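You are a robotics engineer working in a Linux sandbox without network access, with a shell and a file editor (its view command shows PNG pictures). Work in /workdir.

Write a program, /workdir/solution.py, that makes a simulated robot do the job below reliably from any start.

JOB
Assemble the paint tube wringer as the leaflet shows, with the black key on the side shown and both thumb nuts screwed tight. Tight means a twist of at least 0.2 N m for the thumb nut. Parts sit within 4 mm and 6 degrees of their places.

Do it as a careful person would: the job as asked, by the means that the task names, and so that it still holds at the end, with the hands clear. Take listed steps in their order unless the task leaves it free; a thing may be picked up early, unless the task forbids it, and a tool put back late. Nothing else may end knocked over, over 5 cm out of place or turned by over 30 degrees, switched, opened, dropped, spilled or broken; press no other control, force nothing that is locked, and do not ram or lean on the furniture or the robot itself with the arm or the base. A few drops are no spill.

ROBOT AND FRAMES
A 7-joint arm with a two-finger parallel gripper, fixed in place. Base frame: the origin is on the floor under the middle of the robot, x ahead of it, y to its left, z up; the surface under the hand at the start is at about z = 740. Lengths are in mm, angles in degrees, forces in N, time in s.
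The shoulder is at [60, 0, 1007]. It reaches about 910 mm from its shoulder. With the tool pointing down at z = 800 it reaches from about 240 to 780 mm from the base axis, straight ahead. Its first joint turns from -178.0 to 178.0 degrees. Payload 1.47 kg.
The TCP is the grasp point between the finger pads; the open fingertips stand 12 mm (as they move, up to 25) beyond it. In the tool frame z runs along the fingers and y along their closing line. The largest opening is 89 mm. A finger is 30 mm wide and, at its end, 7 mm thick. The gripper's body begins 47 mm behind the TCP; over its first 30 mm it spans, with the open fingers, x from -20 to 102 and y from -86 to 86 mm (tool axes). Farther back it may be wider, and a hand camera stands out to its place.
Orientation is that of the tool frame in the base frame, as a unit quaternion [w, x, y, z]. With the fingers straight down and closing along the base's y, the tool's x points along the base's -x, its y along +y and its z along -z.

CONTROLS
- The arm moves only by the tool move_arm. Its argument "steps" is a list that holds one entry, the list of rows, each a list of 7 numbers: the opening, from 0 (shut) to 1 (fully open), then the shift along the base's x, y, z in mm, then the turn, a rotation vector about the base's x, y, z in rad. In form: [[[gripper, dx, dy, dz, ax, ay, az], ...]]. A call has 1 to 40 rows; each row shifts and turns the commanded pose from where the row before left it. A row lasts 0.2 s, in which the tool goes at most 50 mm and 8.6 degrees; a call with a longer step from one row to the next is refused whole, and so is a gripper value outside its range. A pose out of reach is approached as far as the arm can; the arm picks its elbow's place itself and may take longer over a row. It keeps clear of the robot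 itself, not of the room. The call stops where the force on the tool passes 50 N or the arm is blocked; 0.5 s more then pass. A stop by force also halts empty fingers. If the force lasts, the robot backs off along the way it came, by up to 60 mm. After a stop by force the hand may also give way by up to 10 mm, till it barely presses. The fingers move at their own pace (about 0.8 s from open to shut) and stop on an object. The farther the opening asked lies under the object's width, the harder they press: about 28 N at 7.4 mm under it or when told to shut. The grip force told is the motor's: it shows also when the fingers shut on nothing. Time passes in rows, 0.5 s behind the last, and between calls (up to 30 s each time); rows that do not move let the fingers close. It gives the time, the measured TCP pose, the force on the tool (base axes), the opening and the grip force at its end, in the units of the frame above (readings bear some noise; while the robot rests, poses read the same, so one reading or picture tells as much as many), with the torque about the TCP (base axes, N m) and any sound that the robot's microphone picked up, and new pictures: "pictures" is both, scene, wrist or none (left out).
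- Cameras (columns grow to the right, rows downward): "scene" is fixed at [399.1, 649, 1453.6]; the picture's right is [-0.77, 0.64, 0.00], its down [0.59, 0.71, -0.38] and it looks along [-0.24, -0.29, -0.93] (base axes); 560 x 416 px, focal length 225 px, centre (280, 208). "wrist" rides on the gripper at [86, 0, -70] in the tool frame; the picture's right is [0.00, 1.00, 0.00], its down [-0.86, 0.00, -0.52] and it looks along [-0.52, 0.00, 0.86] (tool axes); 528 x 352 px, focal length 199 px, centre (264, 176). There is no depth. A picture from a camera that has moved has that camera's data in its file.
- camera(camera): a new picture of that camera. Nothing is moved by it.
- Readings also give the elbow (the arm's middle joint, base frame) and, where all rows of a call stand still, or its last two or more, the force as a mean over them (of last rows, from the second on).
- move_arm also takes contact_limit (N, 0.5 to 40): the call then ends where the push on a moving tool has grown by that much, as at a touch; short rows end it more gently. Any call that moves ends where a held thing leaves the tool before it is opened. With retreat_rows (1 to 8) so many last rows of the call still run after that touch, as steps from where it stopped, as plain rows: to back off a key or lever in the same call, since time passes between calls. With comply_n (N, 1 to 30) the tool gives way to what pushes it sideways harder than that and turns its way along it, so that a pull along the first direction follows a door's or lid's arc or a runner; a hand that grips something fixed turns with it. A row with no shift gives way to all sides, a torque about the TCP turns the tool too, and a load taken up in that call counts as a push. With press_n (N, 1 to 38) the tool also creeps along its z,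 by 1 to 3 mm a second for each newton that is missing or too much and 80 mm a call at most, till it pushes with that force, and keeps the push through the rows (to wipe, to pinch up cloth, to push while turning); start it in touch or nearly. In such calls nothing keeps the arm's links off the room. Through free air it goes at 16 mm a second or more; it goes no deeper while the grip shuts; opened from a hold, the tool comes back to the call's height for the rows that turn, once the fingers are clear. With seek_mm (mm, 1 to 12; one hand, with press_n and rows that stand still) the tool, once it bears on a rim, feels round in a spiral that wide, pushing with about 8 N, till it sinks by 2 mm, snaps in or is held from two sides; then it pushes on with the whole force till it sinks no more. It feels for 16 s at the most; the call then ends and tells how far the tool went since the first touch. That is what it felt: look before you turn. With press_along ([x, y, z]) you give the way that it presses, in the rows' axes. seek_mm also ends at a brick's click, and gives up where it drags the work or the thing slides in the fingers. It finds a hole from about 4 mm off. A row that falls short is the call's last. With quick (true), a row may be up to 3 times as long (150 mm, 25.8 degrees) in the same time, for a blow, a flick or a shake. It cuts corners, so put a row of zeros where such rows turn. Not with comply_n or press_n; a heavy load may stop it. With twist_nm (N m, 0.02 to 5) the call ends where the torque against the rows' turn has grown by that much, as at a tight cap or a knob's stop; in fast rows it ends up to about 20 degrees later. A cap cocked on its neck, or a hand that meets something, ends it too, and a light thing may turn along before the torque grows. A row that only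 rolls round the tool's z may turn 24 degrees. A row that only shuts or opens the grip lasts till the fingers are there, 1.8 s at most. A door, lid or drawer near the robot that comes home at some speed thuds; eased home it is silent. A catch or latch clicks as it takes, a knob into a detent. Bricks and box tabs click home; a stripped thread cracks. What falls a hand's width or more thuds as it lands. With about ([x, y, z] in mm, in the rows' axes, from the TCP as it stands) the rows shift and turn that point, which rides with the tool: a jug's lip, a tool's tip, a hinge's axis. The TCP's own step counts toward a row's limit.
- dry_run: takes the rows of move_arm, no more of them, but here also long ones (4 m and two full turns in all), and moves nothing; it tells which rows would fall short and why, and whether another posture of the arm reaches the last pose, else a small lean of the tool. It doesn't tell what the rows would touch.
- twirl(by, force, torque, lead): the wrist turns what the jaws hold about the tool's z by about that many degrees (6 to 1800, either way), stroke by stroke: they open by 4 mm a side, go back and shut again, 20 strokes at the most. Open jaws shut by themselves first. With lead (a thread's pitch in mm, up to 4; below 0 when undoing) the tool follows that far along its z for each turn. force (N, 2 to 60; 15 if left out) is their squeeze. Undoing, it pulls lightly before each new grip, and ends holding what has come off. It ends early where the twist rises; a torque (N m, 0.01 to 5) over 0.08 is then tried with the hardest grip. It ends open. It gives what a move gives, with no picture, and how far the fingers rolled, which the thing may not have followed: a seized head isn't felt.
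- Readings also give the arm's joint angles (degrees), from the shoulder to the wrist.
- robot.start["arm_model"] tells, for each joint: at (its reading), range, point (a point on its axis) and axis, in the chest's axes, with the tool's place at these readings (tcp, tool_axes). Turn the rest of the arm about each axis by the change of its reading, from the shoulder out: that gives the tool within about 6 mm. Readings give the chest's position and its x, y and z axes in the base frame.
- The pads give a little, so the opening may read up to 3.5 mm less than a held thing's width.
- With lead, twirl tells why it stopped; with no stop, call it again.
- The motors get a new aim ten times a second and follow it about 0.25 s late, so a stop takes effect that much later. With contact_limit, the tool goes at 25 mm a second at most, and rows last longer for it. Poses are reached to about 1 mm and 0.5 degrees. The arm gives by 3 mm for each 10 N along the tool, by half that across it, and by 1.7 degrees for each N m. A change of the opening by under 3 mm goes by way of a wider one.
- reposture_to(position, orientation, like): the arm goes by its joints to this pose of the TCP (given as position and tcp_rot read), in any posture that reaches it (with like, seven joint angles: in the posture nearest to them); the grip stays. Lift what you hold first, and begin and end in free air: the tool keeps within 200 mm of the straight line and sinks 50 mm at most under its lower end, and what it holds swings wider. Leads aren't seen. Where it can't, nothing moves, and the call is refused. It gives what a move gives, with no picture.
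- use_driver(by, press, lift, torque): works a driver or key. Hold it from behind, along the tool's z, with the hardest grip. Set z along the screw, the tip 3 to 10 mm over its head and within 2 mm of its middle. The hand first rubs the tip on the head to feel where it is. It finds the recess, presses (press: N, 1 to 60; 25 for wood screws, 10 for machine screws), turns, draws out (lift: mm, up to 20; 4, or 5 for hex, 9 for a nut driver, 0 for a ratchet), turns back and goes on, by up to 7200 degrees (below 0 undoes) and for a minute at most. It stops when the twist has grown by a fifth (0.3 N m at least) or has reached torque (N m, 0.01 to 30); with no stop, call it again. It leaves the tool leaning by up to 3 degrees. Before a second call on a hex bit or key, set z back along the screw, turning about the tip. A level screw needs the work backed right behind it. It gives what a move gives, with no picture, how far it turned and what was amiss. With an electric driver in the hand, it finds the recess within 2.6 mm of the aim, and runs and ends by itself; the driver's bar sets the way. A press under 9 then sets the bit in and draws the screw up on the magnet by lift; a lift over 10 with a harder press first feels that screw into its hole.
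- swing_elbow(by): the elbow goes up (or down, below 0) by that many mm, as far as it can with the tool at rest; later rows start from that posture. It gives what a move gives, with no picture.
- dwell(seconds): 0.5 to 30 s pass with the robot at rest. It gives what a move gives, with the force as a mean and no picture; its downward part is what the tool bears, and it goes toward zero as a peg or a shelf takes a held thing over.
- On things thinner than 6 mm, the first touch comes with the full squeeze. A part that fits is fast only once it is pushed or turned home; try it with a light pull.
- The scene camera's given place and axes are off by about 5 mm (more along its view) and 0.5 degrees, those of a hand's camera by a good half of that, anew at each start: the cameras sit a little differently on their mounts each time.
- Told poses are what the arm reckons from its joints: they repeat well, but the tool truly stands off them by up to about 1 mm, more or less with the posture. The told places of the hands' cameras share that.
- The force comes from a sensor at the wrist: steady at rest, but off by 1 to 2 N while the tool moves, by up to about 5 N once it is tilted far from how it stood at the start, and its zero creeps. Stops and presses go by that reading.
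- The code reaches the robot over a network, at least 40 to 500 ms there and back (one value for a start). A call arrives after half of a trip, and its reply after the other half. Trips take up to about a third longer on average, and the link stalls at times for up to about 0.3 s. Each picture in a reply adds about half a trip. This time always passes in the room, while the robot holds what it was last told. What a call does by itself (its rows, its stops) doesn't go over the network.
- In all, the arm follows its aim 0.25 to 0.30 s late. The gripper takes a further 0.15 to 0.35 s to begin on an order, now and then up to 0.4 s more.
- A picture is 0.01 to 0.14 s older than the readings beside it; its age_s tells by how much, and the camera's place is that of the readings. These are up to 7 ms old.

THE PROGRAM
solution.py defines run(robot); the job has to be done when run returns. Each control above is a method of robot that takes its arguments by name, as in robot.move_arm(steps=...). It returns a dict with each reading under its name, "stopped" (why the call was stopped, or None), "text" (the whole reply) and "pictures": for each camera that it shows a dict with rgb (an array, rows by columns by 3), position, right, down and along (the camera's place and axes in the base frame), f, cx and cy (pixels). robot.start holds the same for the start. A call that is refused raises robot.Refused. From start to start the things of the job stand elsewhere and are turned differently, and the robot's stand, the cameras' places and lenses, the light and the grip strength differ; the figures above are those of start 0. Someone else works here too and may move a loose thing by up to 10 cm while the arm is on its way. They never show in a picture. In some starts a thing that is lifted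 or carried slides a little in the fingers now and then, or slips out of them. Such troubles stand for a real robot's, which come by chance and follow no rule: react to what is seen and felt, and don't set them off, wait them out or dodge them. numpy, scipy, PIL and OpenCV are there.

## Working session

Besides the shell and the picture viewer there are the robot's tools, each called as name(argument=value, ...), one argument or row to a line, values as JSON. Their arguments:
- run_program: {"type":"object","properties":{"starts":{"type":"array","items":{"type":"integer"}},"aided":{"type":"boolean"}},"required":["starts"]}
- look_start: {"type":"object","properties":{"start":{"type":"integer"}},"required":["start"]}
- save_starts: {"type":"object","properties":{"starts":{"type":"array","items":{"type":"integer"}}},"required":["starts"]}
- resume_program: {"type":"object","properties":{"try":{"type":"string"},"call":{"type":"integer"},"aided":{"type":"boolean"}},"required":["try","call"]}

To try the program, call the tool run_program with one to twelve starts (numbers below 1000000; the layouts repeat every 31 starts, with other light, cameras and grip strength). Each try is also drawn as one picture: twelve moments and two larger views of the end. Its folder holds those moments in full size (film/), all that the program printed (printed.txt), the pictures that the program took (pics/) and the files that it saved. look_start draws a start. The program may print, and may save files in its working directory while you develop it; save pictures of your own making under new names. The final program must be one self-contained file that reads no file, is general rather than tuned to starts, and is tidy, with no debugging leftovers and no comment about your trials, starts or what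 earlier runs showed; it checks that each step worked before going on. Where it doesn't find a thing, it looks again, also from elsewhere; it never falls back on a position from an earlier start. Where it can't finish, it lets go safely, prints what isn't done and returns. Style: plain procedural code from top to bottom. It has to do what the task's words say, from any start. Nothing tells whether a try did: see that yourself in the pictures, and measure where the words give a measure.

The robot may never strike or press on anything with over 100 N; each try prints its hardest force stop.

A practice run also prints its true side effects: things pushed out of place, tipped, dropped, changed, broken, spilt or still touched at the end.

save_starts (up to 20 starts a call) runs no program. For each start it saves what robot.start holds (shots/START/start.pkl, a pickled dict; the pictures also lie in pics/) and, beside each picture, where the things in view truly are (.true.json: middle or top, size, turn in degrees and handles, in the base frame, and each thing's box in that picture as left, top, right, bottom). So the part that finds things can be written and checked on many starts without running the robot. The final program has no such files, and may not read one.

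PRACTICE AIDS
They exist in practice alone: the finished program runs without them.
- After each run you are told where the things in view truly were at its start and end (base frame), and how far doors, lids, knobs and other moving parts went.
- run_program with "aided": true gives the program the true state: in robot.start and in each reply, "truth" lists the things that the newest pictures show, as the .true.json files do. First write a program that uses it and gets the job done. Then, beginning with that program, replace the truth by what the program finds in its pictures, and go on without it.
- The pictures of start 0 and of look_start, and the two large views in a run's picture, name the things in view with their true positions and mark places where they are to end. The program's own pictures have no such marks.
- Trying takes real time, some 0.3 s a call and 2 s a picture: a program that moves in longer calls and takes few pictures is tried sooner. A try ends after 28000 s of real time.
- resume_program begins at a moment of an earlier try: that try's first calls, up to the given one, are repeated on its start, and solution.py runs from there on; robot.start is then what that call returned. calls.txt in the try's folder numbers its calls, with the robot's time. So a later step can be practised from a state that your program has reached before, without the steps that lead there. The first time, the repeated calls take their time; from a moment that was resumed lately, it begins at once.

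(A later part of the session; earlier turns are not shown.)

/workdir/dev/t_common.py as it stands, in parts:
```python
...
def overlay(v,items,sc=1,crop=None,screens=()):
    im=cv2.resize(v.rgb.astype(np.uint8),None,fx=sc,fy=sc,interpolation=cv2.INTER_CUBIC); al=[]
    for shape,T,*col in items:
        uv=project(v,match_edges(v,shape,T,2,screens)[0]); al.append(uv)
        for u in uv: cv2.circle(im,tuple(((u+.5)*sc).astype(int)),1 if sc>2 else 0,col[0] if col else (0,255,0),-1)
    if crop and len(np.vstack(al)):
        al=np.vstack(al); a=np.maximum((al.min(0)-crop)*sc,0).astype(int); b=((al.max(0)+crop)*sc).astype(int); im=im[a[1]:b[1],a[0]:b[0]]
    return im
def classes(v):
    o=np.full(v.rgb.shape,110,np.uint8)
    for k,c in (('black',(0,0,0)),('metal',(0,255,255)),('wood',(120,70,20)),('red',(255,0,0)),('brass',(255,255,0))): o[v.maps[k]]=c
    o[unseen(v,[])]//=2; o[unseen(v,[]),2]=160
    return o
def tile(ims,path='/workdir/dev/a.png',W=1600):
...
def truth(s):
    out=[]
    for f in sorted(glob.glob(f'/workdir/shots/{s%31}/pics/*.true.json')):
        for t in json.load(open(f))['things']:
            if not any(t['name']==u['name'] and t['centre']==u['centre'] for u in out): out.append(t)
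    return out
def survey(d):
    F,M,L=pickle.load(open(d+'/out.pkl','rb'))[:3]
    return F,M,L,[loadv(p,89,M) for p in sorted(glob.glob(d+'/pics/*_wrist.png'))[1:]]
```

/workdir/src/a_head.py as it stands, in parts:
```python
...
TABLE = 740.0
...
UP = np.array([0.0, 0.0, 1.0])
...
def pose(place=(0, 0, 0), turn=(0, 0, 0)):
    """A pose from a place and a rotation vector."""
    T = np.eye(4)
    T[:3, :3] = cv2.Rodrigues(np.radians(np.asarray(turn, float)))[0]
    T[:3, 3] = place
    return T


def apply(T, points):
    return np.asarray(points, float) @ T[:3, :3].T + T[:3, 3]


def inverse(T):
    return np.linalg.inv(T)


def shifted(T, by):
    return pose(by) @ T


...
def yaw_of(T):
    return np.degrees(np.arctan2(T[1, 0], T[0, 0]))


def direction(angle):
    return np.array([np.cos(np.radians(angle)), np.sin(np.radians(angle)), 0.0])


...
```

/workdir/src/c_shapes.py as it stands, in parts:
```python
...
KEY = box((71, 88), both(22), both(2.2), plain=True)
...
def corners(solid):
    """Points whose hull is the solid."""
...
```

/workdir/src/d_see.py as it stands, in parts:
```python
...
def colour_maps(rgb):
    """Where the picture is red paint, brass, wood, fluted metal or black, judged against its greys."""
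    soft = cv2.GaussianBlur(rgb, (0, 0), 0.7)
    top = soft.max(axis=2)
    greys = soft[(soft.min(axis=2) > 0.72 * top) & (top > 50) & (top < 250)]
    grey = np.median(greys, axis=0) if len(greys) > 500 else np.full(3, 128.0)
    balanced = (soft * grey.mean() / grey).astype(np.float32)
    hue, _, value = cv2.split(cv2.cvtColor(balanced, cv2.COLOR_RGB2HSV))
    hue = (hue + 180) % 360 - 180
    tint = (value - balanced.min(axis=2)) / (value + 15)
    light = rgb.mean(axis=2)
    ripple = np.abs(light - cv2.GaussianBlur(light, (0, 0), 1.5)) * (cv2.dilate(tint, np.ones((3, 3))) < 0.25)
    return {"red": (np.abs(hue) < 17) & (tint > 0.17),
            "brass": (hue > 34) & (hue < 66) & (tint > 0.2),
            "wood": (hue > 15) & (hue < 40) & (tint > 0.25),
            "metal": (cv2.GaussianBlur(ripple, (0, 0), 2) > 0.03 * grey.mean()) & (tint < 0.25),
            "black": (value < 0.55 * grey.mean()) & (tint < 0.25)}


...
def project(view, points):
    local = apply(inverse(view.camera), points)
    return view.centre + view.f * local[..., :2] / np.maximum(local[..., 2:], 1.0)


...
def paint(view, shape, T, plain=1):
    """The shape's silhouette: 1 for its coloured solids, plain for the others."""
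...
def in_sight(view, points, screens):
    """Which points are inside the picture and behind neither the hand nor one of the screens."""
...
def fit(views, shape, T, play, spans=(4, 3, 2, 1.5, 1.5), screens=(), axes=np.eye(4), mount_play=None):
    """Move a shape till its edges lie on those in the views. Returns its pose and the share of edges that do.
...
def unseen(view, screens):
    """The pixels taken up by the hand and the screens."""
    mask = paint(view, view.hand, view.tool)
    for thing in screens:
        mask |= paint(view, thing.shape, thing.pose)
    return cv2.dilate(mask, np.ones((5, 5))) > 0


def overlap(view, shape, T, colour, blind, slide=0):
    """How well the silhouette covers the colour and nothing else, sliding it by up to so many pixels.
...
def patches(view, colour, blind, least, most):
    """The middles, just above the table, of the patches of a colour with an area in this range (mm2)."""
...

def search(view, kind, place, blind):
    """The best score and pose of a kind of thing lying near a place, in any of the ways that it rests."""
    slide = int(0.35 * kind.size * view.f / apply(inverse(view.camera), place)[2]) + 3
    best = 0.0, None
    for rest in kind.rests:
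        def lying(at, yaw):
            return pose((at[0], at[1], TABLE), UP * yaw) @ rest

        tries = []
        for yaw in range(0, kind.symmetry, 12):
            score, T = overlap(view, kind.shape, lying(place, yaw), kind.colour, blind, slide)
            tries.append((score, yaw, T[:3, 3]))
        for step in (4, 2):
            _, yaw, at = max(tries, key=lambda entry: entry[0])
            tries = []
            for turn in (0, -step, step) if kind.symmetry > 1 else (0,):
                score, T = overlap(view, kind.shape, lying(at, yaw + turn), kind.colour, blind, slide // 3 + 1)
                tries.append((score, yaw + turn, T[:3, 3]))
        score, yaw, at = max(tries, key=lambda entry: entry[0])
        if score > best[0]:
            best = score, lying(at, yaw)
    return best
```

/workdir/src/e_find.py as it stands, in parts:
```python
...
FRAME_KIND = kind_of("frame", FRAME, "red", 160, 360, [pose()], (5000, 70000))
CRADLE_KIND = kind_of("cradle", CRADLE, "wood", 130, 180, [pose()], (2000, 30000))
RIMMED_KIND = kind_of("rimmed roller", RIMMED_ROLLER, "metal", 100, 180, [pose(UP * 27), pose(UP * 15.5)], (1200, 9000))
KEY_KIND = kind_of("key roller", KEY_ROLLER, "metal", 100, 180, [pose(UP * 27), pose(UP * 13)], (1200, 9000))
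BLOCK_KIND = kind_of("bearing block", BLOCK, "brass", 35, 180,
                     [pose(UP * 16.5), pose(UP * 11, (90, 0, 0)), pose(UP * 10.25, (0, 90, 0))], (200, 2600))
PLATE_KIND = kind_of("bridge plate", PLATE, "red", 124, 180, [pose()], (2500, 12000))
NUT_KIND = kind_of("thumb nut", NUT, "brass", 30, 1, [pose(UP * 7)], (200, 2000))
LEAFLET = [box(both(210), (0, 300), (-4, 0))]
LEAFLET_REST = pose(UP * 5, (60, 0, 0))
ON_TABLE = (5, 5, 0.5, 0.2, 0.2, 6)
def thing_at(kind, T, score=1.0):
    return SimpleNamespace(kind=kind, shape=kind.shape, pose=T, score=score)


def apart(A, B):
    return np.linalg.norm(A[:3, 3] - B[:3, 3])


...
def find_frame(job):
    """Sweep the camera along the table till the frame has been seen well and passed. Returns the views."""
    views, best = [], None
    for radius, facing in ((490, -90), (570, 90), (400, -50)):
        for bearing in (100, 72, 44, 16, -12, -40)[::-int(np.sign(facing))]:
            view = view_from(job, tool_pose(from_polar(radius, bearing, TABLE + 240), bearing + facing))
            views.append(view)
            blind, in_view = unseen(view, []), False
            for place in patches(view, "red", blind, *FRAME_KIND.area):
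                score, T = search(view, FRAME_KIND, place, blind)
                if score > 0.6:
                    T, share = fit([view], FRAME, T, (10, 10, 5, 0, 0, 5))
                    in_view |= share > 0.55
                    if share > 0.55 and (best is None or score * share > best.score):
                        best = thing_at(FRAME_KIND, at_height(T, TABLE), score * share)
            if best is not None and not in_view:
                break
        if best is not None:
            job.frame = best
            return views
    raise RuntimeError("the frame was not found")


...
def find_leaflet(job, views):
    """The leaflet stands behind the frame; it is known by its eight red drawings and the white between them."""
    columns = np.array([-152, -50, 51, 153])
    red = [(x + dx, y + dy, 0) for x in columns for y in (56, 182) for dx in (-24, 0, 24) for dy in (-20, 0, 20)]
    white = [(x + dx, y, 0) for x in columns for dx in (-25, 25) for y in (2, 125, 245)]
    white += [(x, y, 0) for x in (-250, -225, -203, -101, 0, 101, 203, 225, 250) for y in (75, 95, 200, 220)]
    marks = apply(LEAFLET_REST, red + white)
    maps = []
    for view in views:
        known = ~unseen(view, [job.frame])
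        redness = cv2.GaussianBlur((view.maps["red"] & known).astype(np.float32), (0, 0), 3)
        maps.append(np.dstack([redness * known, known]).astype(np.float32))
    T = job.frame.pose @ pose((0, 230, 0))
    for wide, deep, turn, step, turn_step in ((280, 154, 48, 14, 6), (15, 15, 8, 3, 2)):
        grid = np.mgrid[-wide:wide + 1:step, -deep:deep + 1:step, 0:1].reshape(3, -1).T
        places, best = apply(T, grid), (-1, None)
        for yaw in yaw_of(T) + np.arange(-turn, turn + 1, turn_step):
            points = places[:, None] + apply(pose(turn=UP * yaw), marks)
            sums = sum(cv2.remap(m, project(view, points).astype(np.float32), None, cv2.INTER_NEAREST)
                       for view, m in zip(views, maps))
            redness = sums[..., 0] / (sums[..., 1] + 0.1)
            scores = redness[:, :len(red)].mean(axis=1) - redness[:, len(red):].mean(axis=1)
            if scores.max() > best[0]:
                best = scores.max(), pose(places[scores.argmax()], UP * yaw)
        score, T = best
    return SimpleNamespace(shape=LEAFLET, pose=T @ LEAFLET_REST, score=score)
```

```bash
cd /workdir && python3 - <<'E'
s=open('src/d_see.py').read()
i=s.index('def search(')
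s=s[:i]+'''def search(view, kind, rest, place, blind):
    """The best score and pose of a kind of thing that rests near a place in the given way."""
    def lying(at, yaw):
        return pose((at[0], at[1], TABLE), UP * yaw) @ rest

    slide = int(0.35 * kind.size * view.f / apply(inverse(view.camera), place)[2]) + 3
    score, yaw = 0.0, 0
    for turns in (range(0, kind.symmetry, 12), (0, -4, 4), (0, -2, 2)):
        tries = [(*overlap(view, kind.shape, lying(place, yaw + turn), kind.colour, blind, slide), yaw + turn)
                 for turn in turns if turn == 0 or kind.symmetry > 1]
        score, T, yaw = max(tries, key=lambda entry: entry[0])
        place, slide = T[:3, 3], slide // 2 + 1
    return score, lying(place, yaw)


'''
open('src/d_see.py','w').write(s)
s=open('src/e_find.py').read()
s=s.replace("search(view, FRAME_KIND, place, blind)","search(view, FRAME_KIND, pose(), place, blind)")
s+='''def witnesses(views, shape, T, screens):
    """The nearest few views that show most of a thing."""
    points = apply(T, np.vstack([corners(solid) for solid in shape]))
    seeing = [view for view in views if in_sight(view, points, screens).mean() > 0.7]
    return sorted(seeing, key=lambda view: apart(view.camera, T))[:4]


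def key_seen(views, T):
    """How much of the place where a key roller at T would have its key is black."""
    pixels = [view.maps["black"][(paint(view, [KEY], T) > 0) & ~view.blind] for view in views]
    return sum(p.sum() for p in pixels) / (sum(p.size for p in pixels) + 10)


def examine(views, kind, T, screens):
    """Fit a thing that seems to lie at T to all the views, and score it from 0 to 1."""
    views = witnesses(views, kind.shape, T, screens)
    if not views:
        return thing_at(kind, T, 0.0)
    slid = [overlap(view, kind.shape, T, kind.colour, view.blind, 5) for view in views]
    weights = [score ** 4 / apart(view.camera, T) ** 2 + 1e-12 for view, (score, _) in zip(views, slid)]
    T = shifted(T, np.average([moved[:3, 3] for _, moved in slid], axis=0, weights=weights) - T[:3, 3])
    starts, factor = [T], 1.0
    if kind.colour == "metal":
        T = max([T, T @ pose(turn=UP * 180)], key=lambda T: key_seen(views, T))
        factor = min(key_seen(views, T) / 0.4, 1) if kind is KEY_KIND else min(1.3 - 2 * key_seen(views, T), 1)
        starts = [T @ pose(off) for off in ((0, 0, 0), (3, 0, 0), (-3, 0, 0), (0, 2, 0), (0, -2, 0))]
    T, share = max((fit(views, kind.shape, T, ON_TABLE, screens=screens) for T in starts), key=lambda entry: entry[1])
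    cover = np.mean([overlap(view, kind.shape, T, kind.colour, view.blind)[0] for view in views])
    return thing_at(kind, T, share * cover * factor)


def sightings(views, kinds, screens):
    """The things of these kinds that the views show, the surest first."""
    found = []
    for view in views:
        view.blind = unseen(view, screens)
    for kind in kinds:
        spots = [(place, view) for view in views for place in patches(view, kind.colour, view.blind, *kind.area)]
        tried = []
        for place, view in sorted(spots, key=lambda spot: np.linalg.norm(spot[0] - spot[1].camera[:3, 3])):
            if sum(np.linalg.norm(place - other) < 0.4 * kind.size for other in tried) >= 2:
                continue
            tried.append(place)
            for rest in kind.rests:
                score, T = search(view, kind, rest, place, view.blind)
                if score > 0.35:
                    found.append(examine(views, kind, T, screens))
    things = []
    for thing in sorted(found, key=lambda thing: -thing.score):
        if not any(other.kind.colour == thing.kind.colour and apart(other.pose, thing.pose) < 0.6 * thing.kind.size
                   for other in things):
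            things.append(thing)
    return things


'''
open('src/e_find.py','w').write(s)
E
cat > dev/t5.py <<'E'
exec(open('/workdir/dev/t_common.py').read())
for d in sorted(glob.glob('runs/009_start*')):
    s=int(d.split('start')[1])
    if len(sys.argv)>1 and str(s) not in sys.argv[1:]: continue
    F,M,L,vs=survey(d); th=truth(s)
    fixed=[thing_at(FRAME_KIND,F),SimpleNamespace(shape=LEAFLET,pose=L)]
    t0=time.time()
    found=sightings(vs,[CRADLE_KIND,RIMMED_KIND,KEY_KIND,BLOCK_KIND,PLATE_KIND,NUT_KIND],fixed)
    good=[];bad=[]
    for t in found:
        c=apply(t.pose,(13,0,0) if t.kind is KEY_KIND else (0,0,0))
        if t.kind is CRADLE_KIND:
            rr=[u for u in th if 'rimmed' in u['name']][0]; near=dict(rr,name='cradle',centre=np.array(rr['centre'])+38*direction(rr['yaw']+90))
            if np.hypot(*(near['centre']-c)[:2])>40: near['centre']=np.array(rr['centre'])-38*direction(rr['yaw']+90)
        else: near=min([u for u in th if 'cradle' not in u['name']],key=lambda u:np.hypot(*(np.array(u['centre'])-c)[:2]))
        e=np.hypot(*(np.array(near['centre'])-c)[:2])
        ok=t.kind.name in near['name'] and e<12
        dy=round((yaw_of(t.pose)-near['yaw']+90)%180-90) if t.kind is not NUT_KIND else 0
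        if ok: good.append(f"{t.kind.name[:3]} {t.score:.2f} e{e:.1f}"+(f" y{dy}" if abs(dy)>1 else ""))
        elif t.score>0.25: bad.append(f"{t.kind.name[:3]} {t.score:.2f} {apply(inverse(F),c).round()}")
    print(s,round(time.time()-t0),len(good),'; '.join(good),'\n     BAD',bad)
E
python3 dev/t5.py
```

```text
0 20 8 bri 0.84 e1.7; bea 0.78 e1.5; thu 0.76 e2.1; thu 0.72 e1.6; bea 0.68 e1.8; rim 0.60 e1.5; key 0.55 e1.8; cra 0.36 e1.6 
     BAD ['key 0.35 [-763.   98.   13.]', 'bea 0.29 [-593.  -78.   16.]']
1 16 8 bri 0.84 e0.6; bea 0.81 e0.8; bea 0.79 e0.6; thu 0.76 e1.3; thu 0.68 e1.2; rim 0.61 e0.8; key 0.47 e1.2; cra 0.37 e1.2 
     BAD []
14 14 7 bri 0.81 e2.1; bea 0.76 e1.2; bea 0.75 e2.1; thu 0.60 e2.3; thu 0.51 e1.3; rim 0.49 e2.2; cra 0.19 e9.9 y-88 
     BAD ['rim 0.29 [-268.   99.   16.]', 'cra 0.26 [  10. -315.   -0.]']
15 20 8 bri 0.85 e1.1; bea 0.83 e0.8; thu 0.77 e0.5; bea 0.77 e0.6; thu 0.75 e1.0; key 0.52 e1.3; rim 0.51 e6.6; cra 0.41 e1.8 
     BAD ['bea 0.44 [-620.  -78.   10.]', 'bea 0.30 [-586.  -85.   17.]', 'thu 0.29 [-599.  -74.    7.]']
19 25 6 bri 0.87 e0.2; bea 0.81 e1.0; bea 0.80 e0.6; thu 0.80 e1.1; thu 0.75 e0.4; key 0.50 e3.9 
     BAD ['rim 0.49 [-277.  -83.   15.]', 'rim 0.45 [-155.  192.   27.]', 'rim 0.38 [-536. -610.   27.]', 'cra 0.35 [-269. -404.    0.]', 'rim 0.34 [612.  58.  16.]', 'rim 0.31 [-79. 200.  27.]', 'cra 0.26 [-246.  -62.    0.]']
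22 20 8 bri 0.89 e1.9; thu 0.75 e1.2; bea 0.74 e1.5; thu 0.71 e1.4; bea 0.71 e1.3; rim 0.61 e1.8; key 0.48 e1.7; cra 0.25 e3.7 y-88 
     BAD []
25 21 8 bri 0.84 e0.7; bea 0.77 e0.5; thu 0.74 e1.6; bea 0.73 e0.9; thu 0.73 e0.9; rim 0.58 e1.5; key 0.46 e4.6; cra 0.38 e1.0 
     BAD ['rim 0.27 [587.  72.  27.]']
28 32 8 bri 0.84 e0.3; bea 0.77 e1.1; bea 0.75 e1.7; thu 0.74 e1.0; thu 0.67 e0.6; rim 0.64 e0.9; key 0.45 e0.9; cra 0.41 e1.3 
     BAD ['thu 0.25 [-596. -106.    7.]']
29 29 8 bea 0.77 e0.7; bea 0.74 e0.7; bri 0.70 e0.1; thu 0.67 e1.3; thu 0.64 e1.3; rim 0.55 e1.0; key 0.40 e1.6; cra 0.30 e1.2 
     BAD ['rim 0.31 [630.  57.  16.]', 'bea 0.27 [-458. -651.   10.]']
30 27 8 bri 0.83 e0.5; bea 0.78 e0.6; thu 0.76 e0.6; bea 0.76 e0.5; rim 0.68 e0.0; thu 0.53 e0.4; key 0.49 e0.2; cra 0.34 e0.3 
     BAD ['bea 0.30 [-598.  -77.   10.]']
6 30 8 bri 0.87 e0.6; bea 0.85 e0.6; thu 0.76 e0.7; bea 0.76 e0.7; rim 0.59 e0.8; thu 0.57 e2.6; key 0.51 e0.6; cra 0.40 e0.8 
     BAD ['thu 0.27 [ 438. -245.    7.]']
8 24 8 thu 0.72 e0.9; bea 0.70 e0.4; thu 0.69 e0.1; bri 0.66 e1.2; bea 0.64 e1.3 y-4; rim 0.48 e0.4; key 0.42 e0.6; cra 0.33 e0.5 
     BAD ['bea 0.29 [-618.  -78.   10.]']
```

```bash
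cd /workdir && cat > dev/t6.py <<'E'
exec(open('/workdir/dev/t_common.py').read())
ims=[]
for s in map(int,sys.argv[1:]):
    F,M,L,vs=survey(f'runs/009_start{s}'); th=truth(s)
    c=np.mean([u['centre'] for u in th if 'roller' in u['name']],axis=0)
    vs=sorted([v for v in vs if in_sight(v,c[None],[])[0]],key=lambda v:np.linalg.norm(v.camera[:3,3]-c))[:3]
    for v in vs:
        u=project(v,c).astype(int); 
        for im in (v.rgb.astype(np.uint8),classes(v)):
            im=np.pad(im,((70,70),(70,70),(0,0)))[u[1]:u[1]+132,u[0]:u[0]+132]
            ims.append(cv2.resize(im,None,fx=2,fy=2,interpolation=cv2.INTER_CUBIC))
tile(ims)
E
python3 dev/t6.py 14 19 8 22 15
```

```text
(no output)
```

View /workdir/dev/a.png

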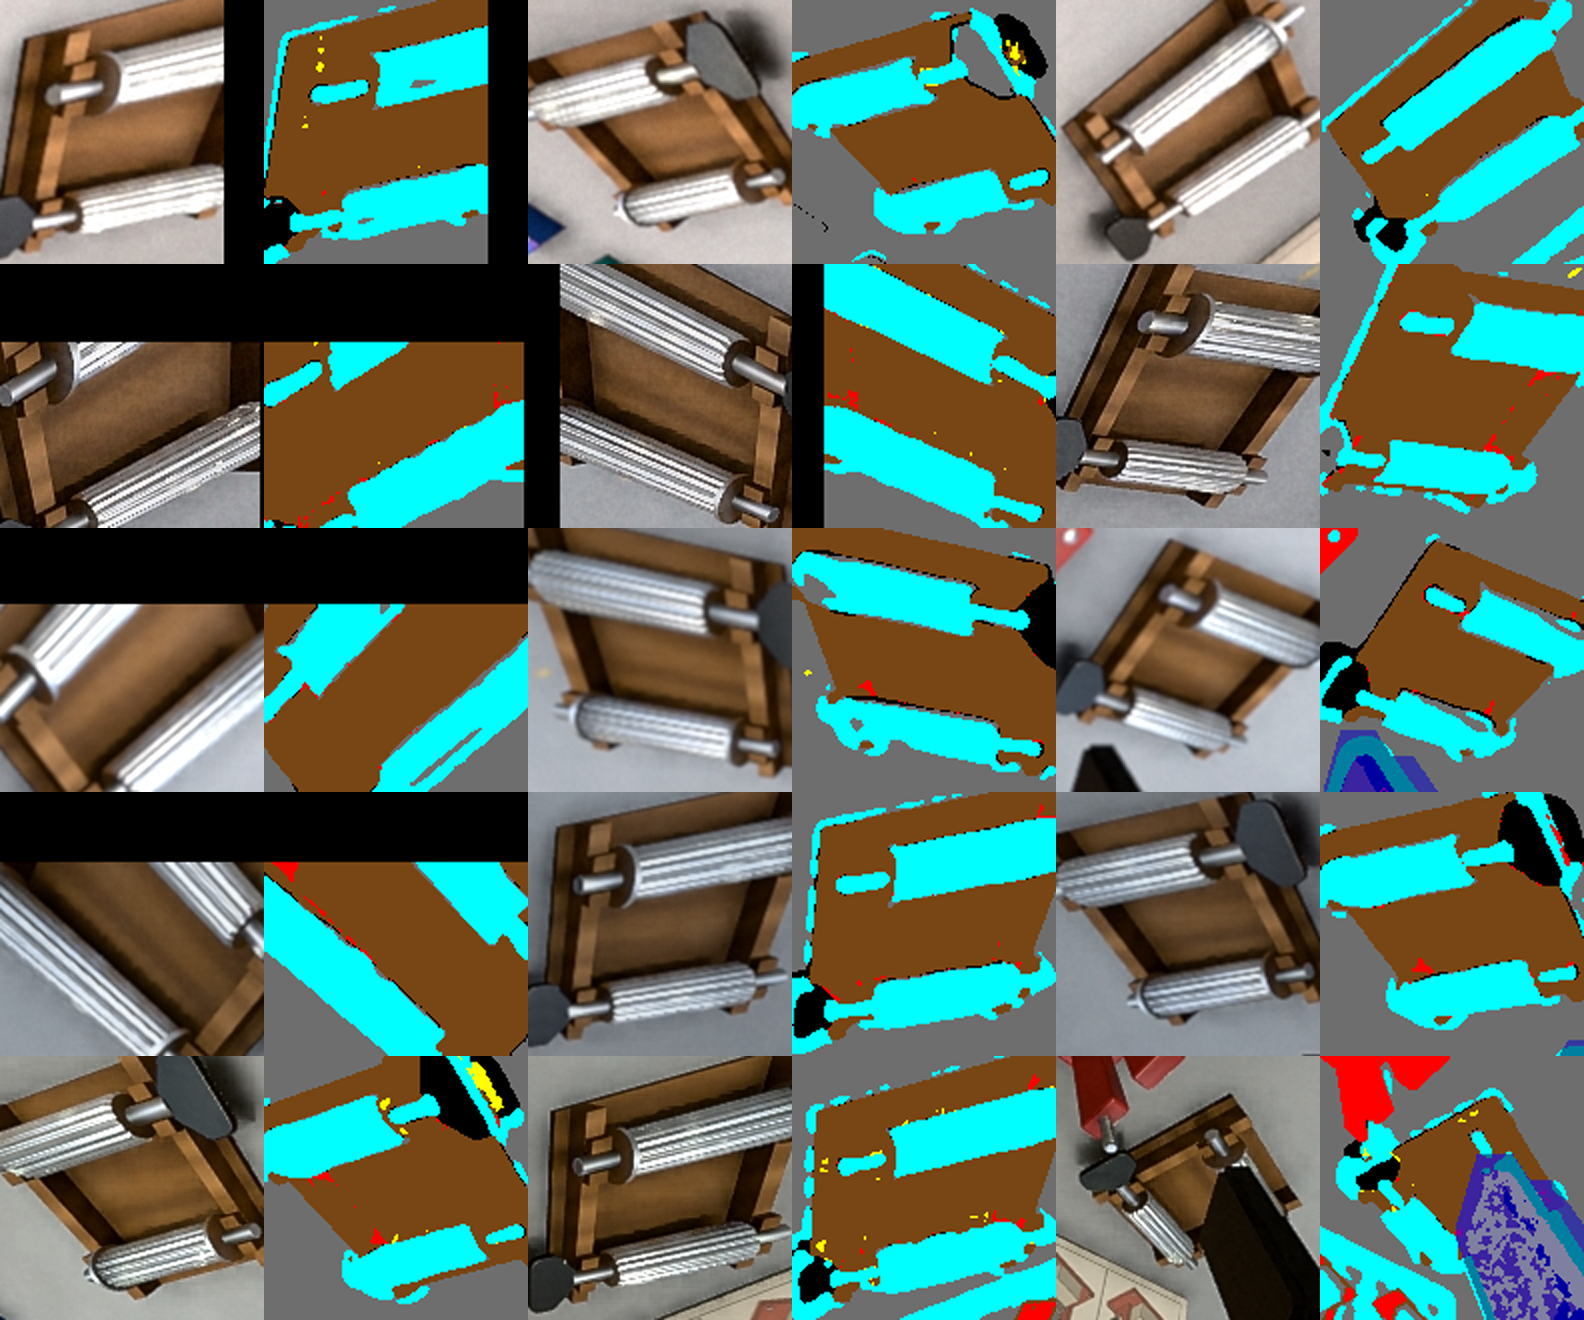

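```bash
cd /workdir && cat > dev/t7.py <<'E'
exec(open('/workdir/dev/t_common.py').read())
LT={0:(667,516,-48),1:(532,783,-42),6:(911,201,-91),8:(579,759,-44),14:(591,765,-46),15:(479,762,-43),19:(857,329,-90),22:(542,737,-50),25:(385,766,-55),28:(972,235,-94),29:(840,238,-88),30:(630,594,-56)}
ims=[]
for d in sorted(glob.glob('runs/009_start*')):
    s=int(d.split('start')[1]); F,M,L,vs=survey(d); lf=LT[s]
    fr=[thing_at(FRAME_KIND,F)]
    L2,sh=fit(vs,LEAFLET,L,(20,20,0,0,0,8),(16,12,8,6,4,3,2),fr)
    out=[]
    for X in (L,L2):
        foot=X@inverse(LEAFLET_REST); out.append((apply(inverse(foot),[lf[0],lf[1],0])[:2].round(1),round(lf[2]-yaw_of(foot),1)))
    print(s,out,round(sh,2))
    if s in (19,28,8): ims+=[overlay(v,[(LEAFLET,L2),(LEAFLET,L,(255,0,255))],1) for v in vs[-6:] if in_sight(v,apply(L,[(0,50,0)]),[])[0]][:3]
tile(ims)
E
python3 dev/t7.py
```

```text
0 [(array([ 6.2, 93.7]), np.float64(1.0)), (array([ 0.5, 94. ]), np.float64(0.3))] 0.92
1 [(array([ 3.5, 92.3]), np.float64(3.1)), (array([-0.4, 96.1]), np.float64(0.5))] 0.87
14 [(array([ 7.1, 94.8]), np.float64(0.8)), (array([ 0.6, 95.1]), np.float64(-0.1))] 0.89
15 [(array([ 3.9, 93.7]), np.float64(0.2)), (array([-1.2, 94.1]), np.float64(0.5))] 0.92
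19 [(array([-1.5, 81. ]), np.float64(6.0)), (array([-0.1, 95.1]), np.float64(-0.3))] 1.0
22 [(array([ 6.6, 93.2]), np.float64(-1.0)), (array([-0.8, 93.3]), np.float64(0.0))] 0.89
25 [(array([ 5.2, 97.6]), np.float64(-0.1)), (array([-0.3, 97. ]), np.float64(-0.0))] 0.95
28 [(array([-3.3, 79.2]), np.float64(6.0)), (array([-1.9, 95.7]), np.float64(-0.3))] 0.89
29 [(array([ 2.8, 99.6]), np.float64(-0.0)), (array([-0.4, 96.2]), np.float64(0.1))] 0.85
30 [(array([ 2.1, 87.5]), np.float64(3.1)), (array([ 0.4, 96. ]), np.float64(0.4))] 0.94
6 [(array([ 4.3, 96.7]), np.float64(1.1)), (array([-0.6, 95.4]), np.float64(0.4))] 0.92
8 [(array([ 1.6, 82.2]), np.float64(5.0)), (array([-0.8, 94.3]), np.float64(0.3))] 0.89
```

View /workdir/dev/a.png

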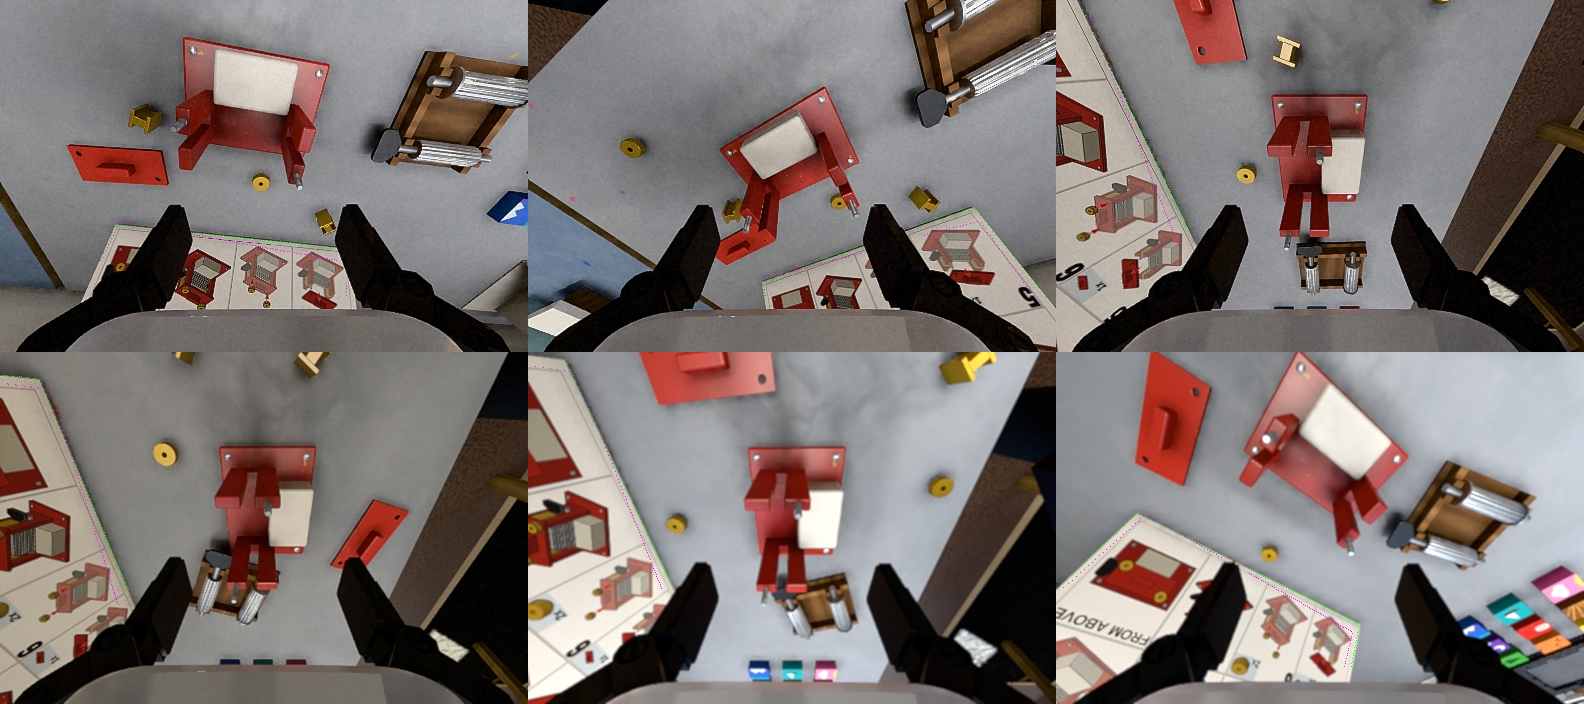

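```bash
cd /workdir && python3 - <<'E'
s=open('src/e_find.py').read()
s=s.replace("""    return SimpleNamespace(shape=LEAFLET, pose=T @ LEAFLET_REST, score=score)""",
"""    T, _ = fit(views, LEAFLET, T @ LEAFLET_REST, (20, 20, 0, 0, 0, 8), (16, 12, 8, 6, 4, 3, 2), [job.frame])
    return SimpleNamespace(shape=LEAFLET, pose=T, score=score)""")
open('src/e_find.py','w').write(s)
s=open('src/d_see.py').read()
s=s.replace('"black": (value < 0.55 * grey.mean()) & (tint < 0.25)','"black": (value < 0.7 * grey.mean()) & (tint < 0.25)')
open('src/d_see.py','w').write(s)
E
cat > dev/t8.py <<'E'
exec(open('/workdir/dev/t_common.py').read())
ims=[]
for d in sorted(glob.glob('runs/009_start*')):
    s=int(d.split('start')[1]); F,M,L,vs=survey(d)
    fr=[thing_at(FRAME_KIND,F)]
    L,sh=fit(vs,LEAFLET,L,(20,20,0,0,0,8),(16,12,8,6,4,3,2),fr)
    xs,ys=np.meshgrid(np.arange(-210,210,.8),np.arange(260,0,-.8)); P=apply(L,np.stack([xs,ys,0*xs],-1))
    best=np.zeros(xs.shape); out=np.zeros(xs.shape+(3,),np.uint8)
    for v in vs:
        uv=project(v,P).astype(np.float32); im=cv2.remap(v.rgb,uv,None,cv2.INTER_CUBIC)
        ok=cv2.remap((~unseen(v,fr)).astype(np.uint8),uv,None,cv2.INTER_NEAREST)
        w=ok*np.abs(np.cross(np.gradient(uv,axis=0),np.gradient(uv,axis=1)))
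        m=w>best; out[m]=np.clip(im[m],0,255); best[m]=w[m]
    cv2.putText(out,str(s),(5,20),0,.7,(0,0,255),2); ims.append(out)
tile(ims)
E
python3 dev/t8.py 2>/dev/null
```

```text
(no output)
```

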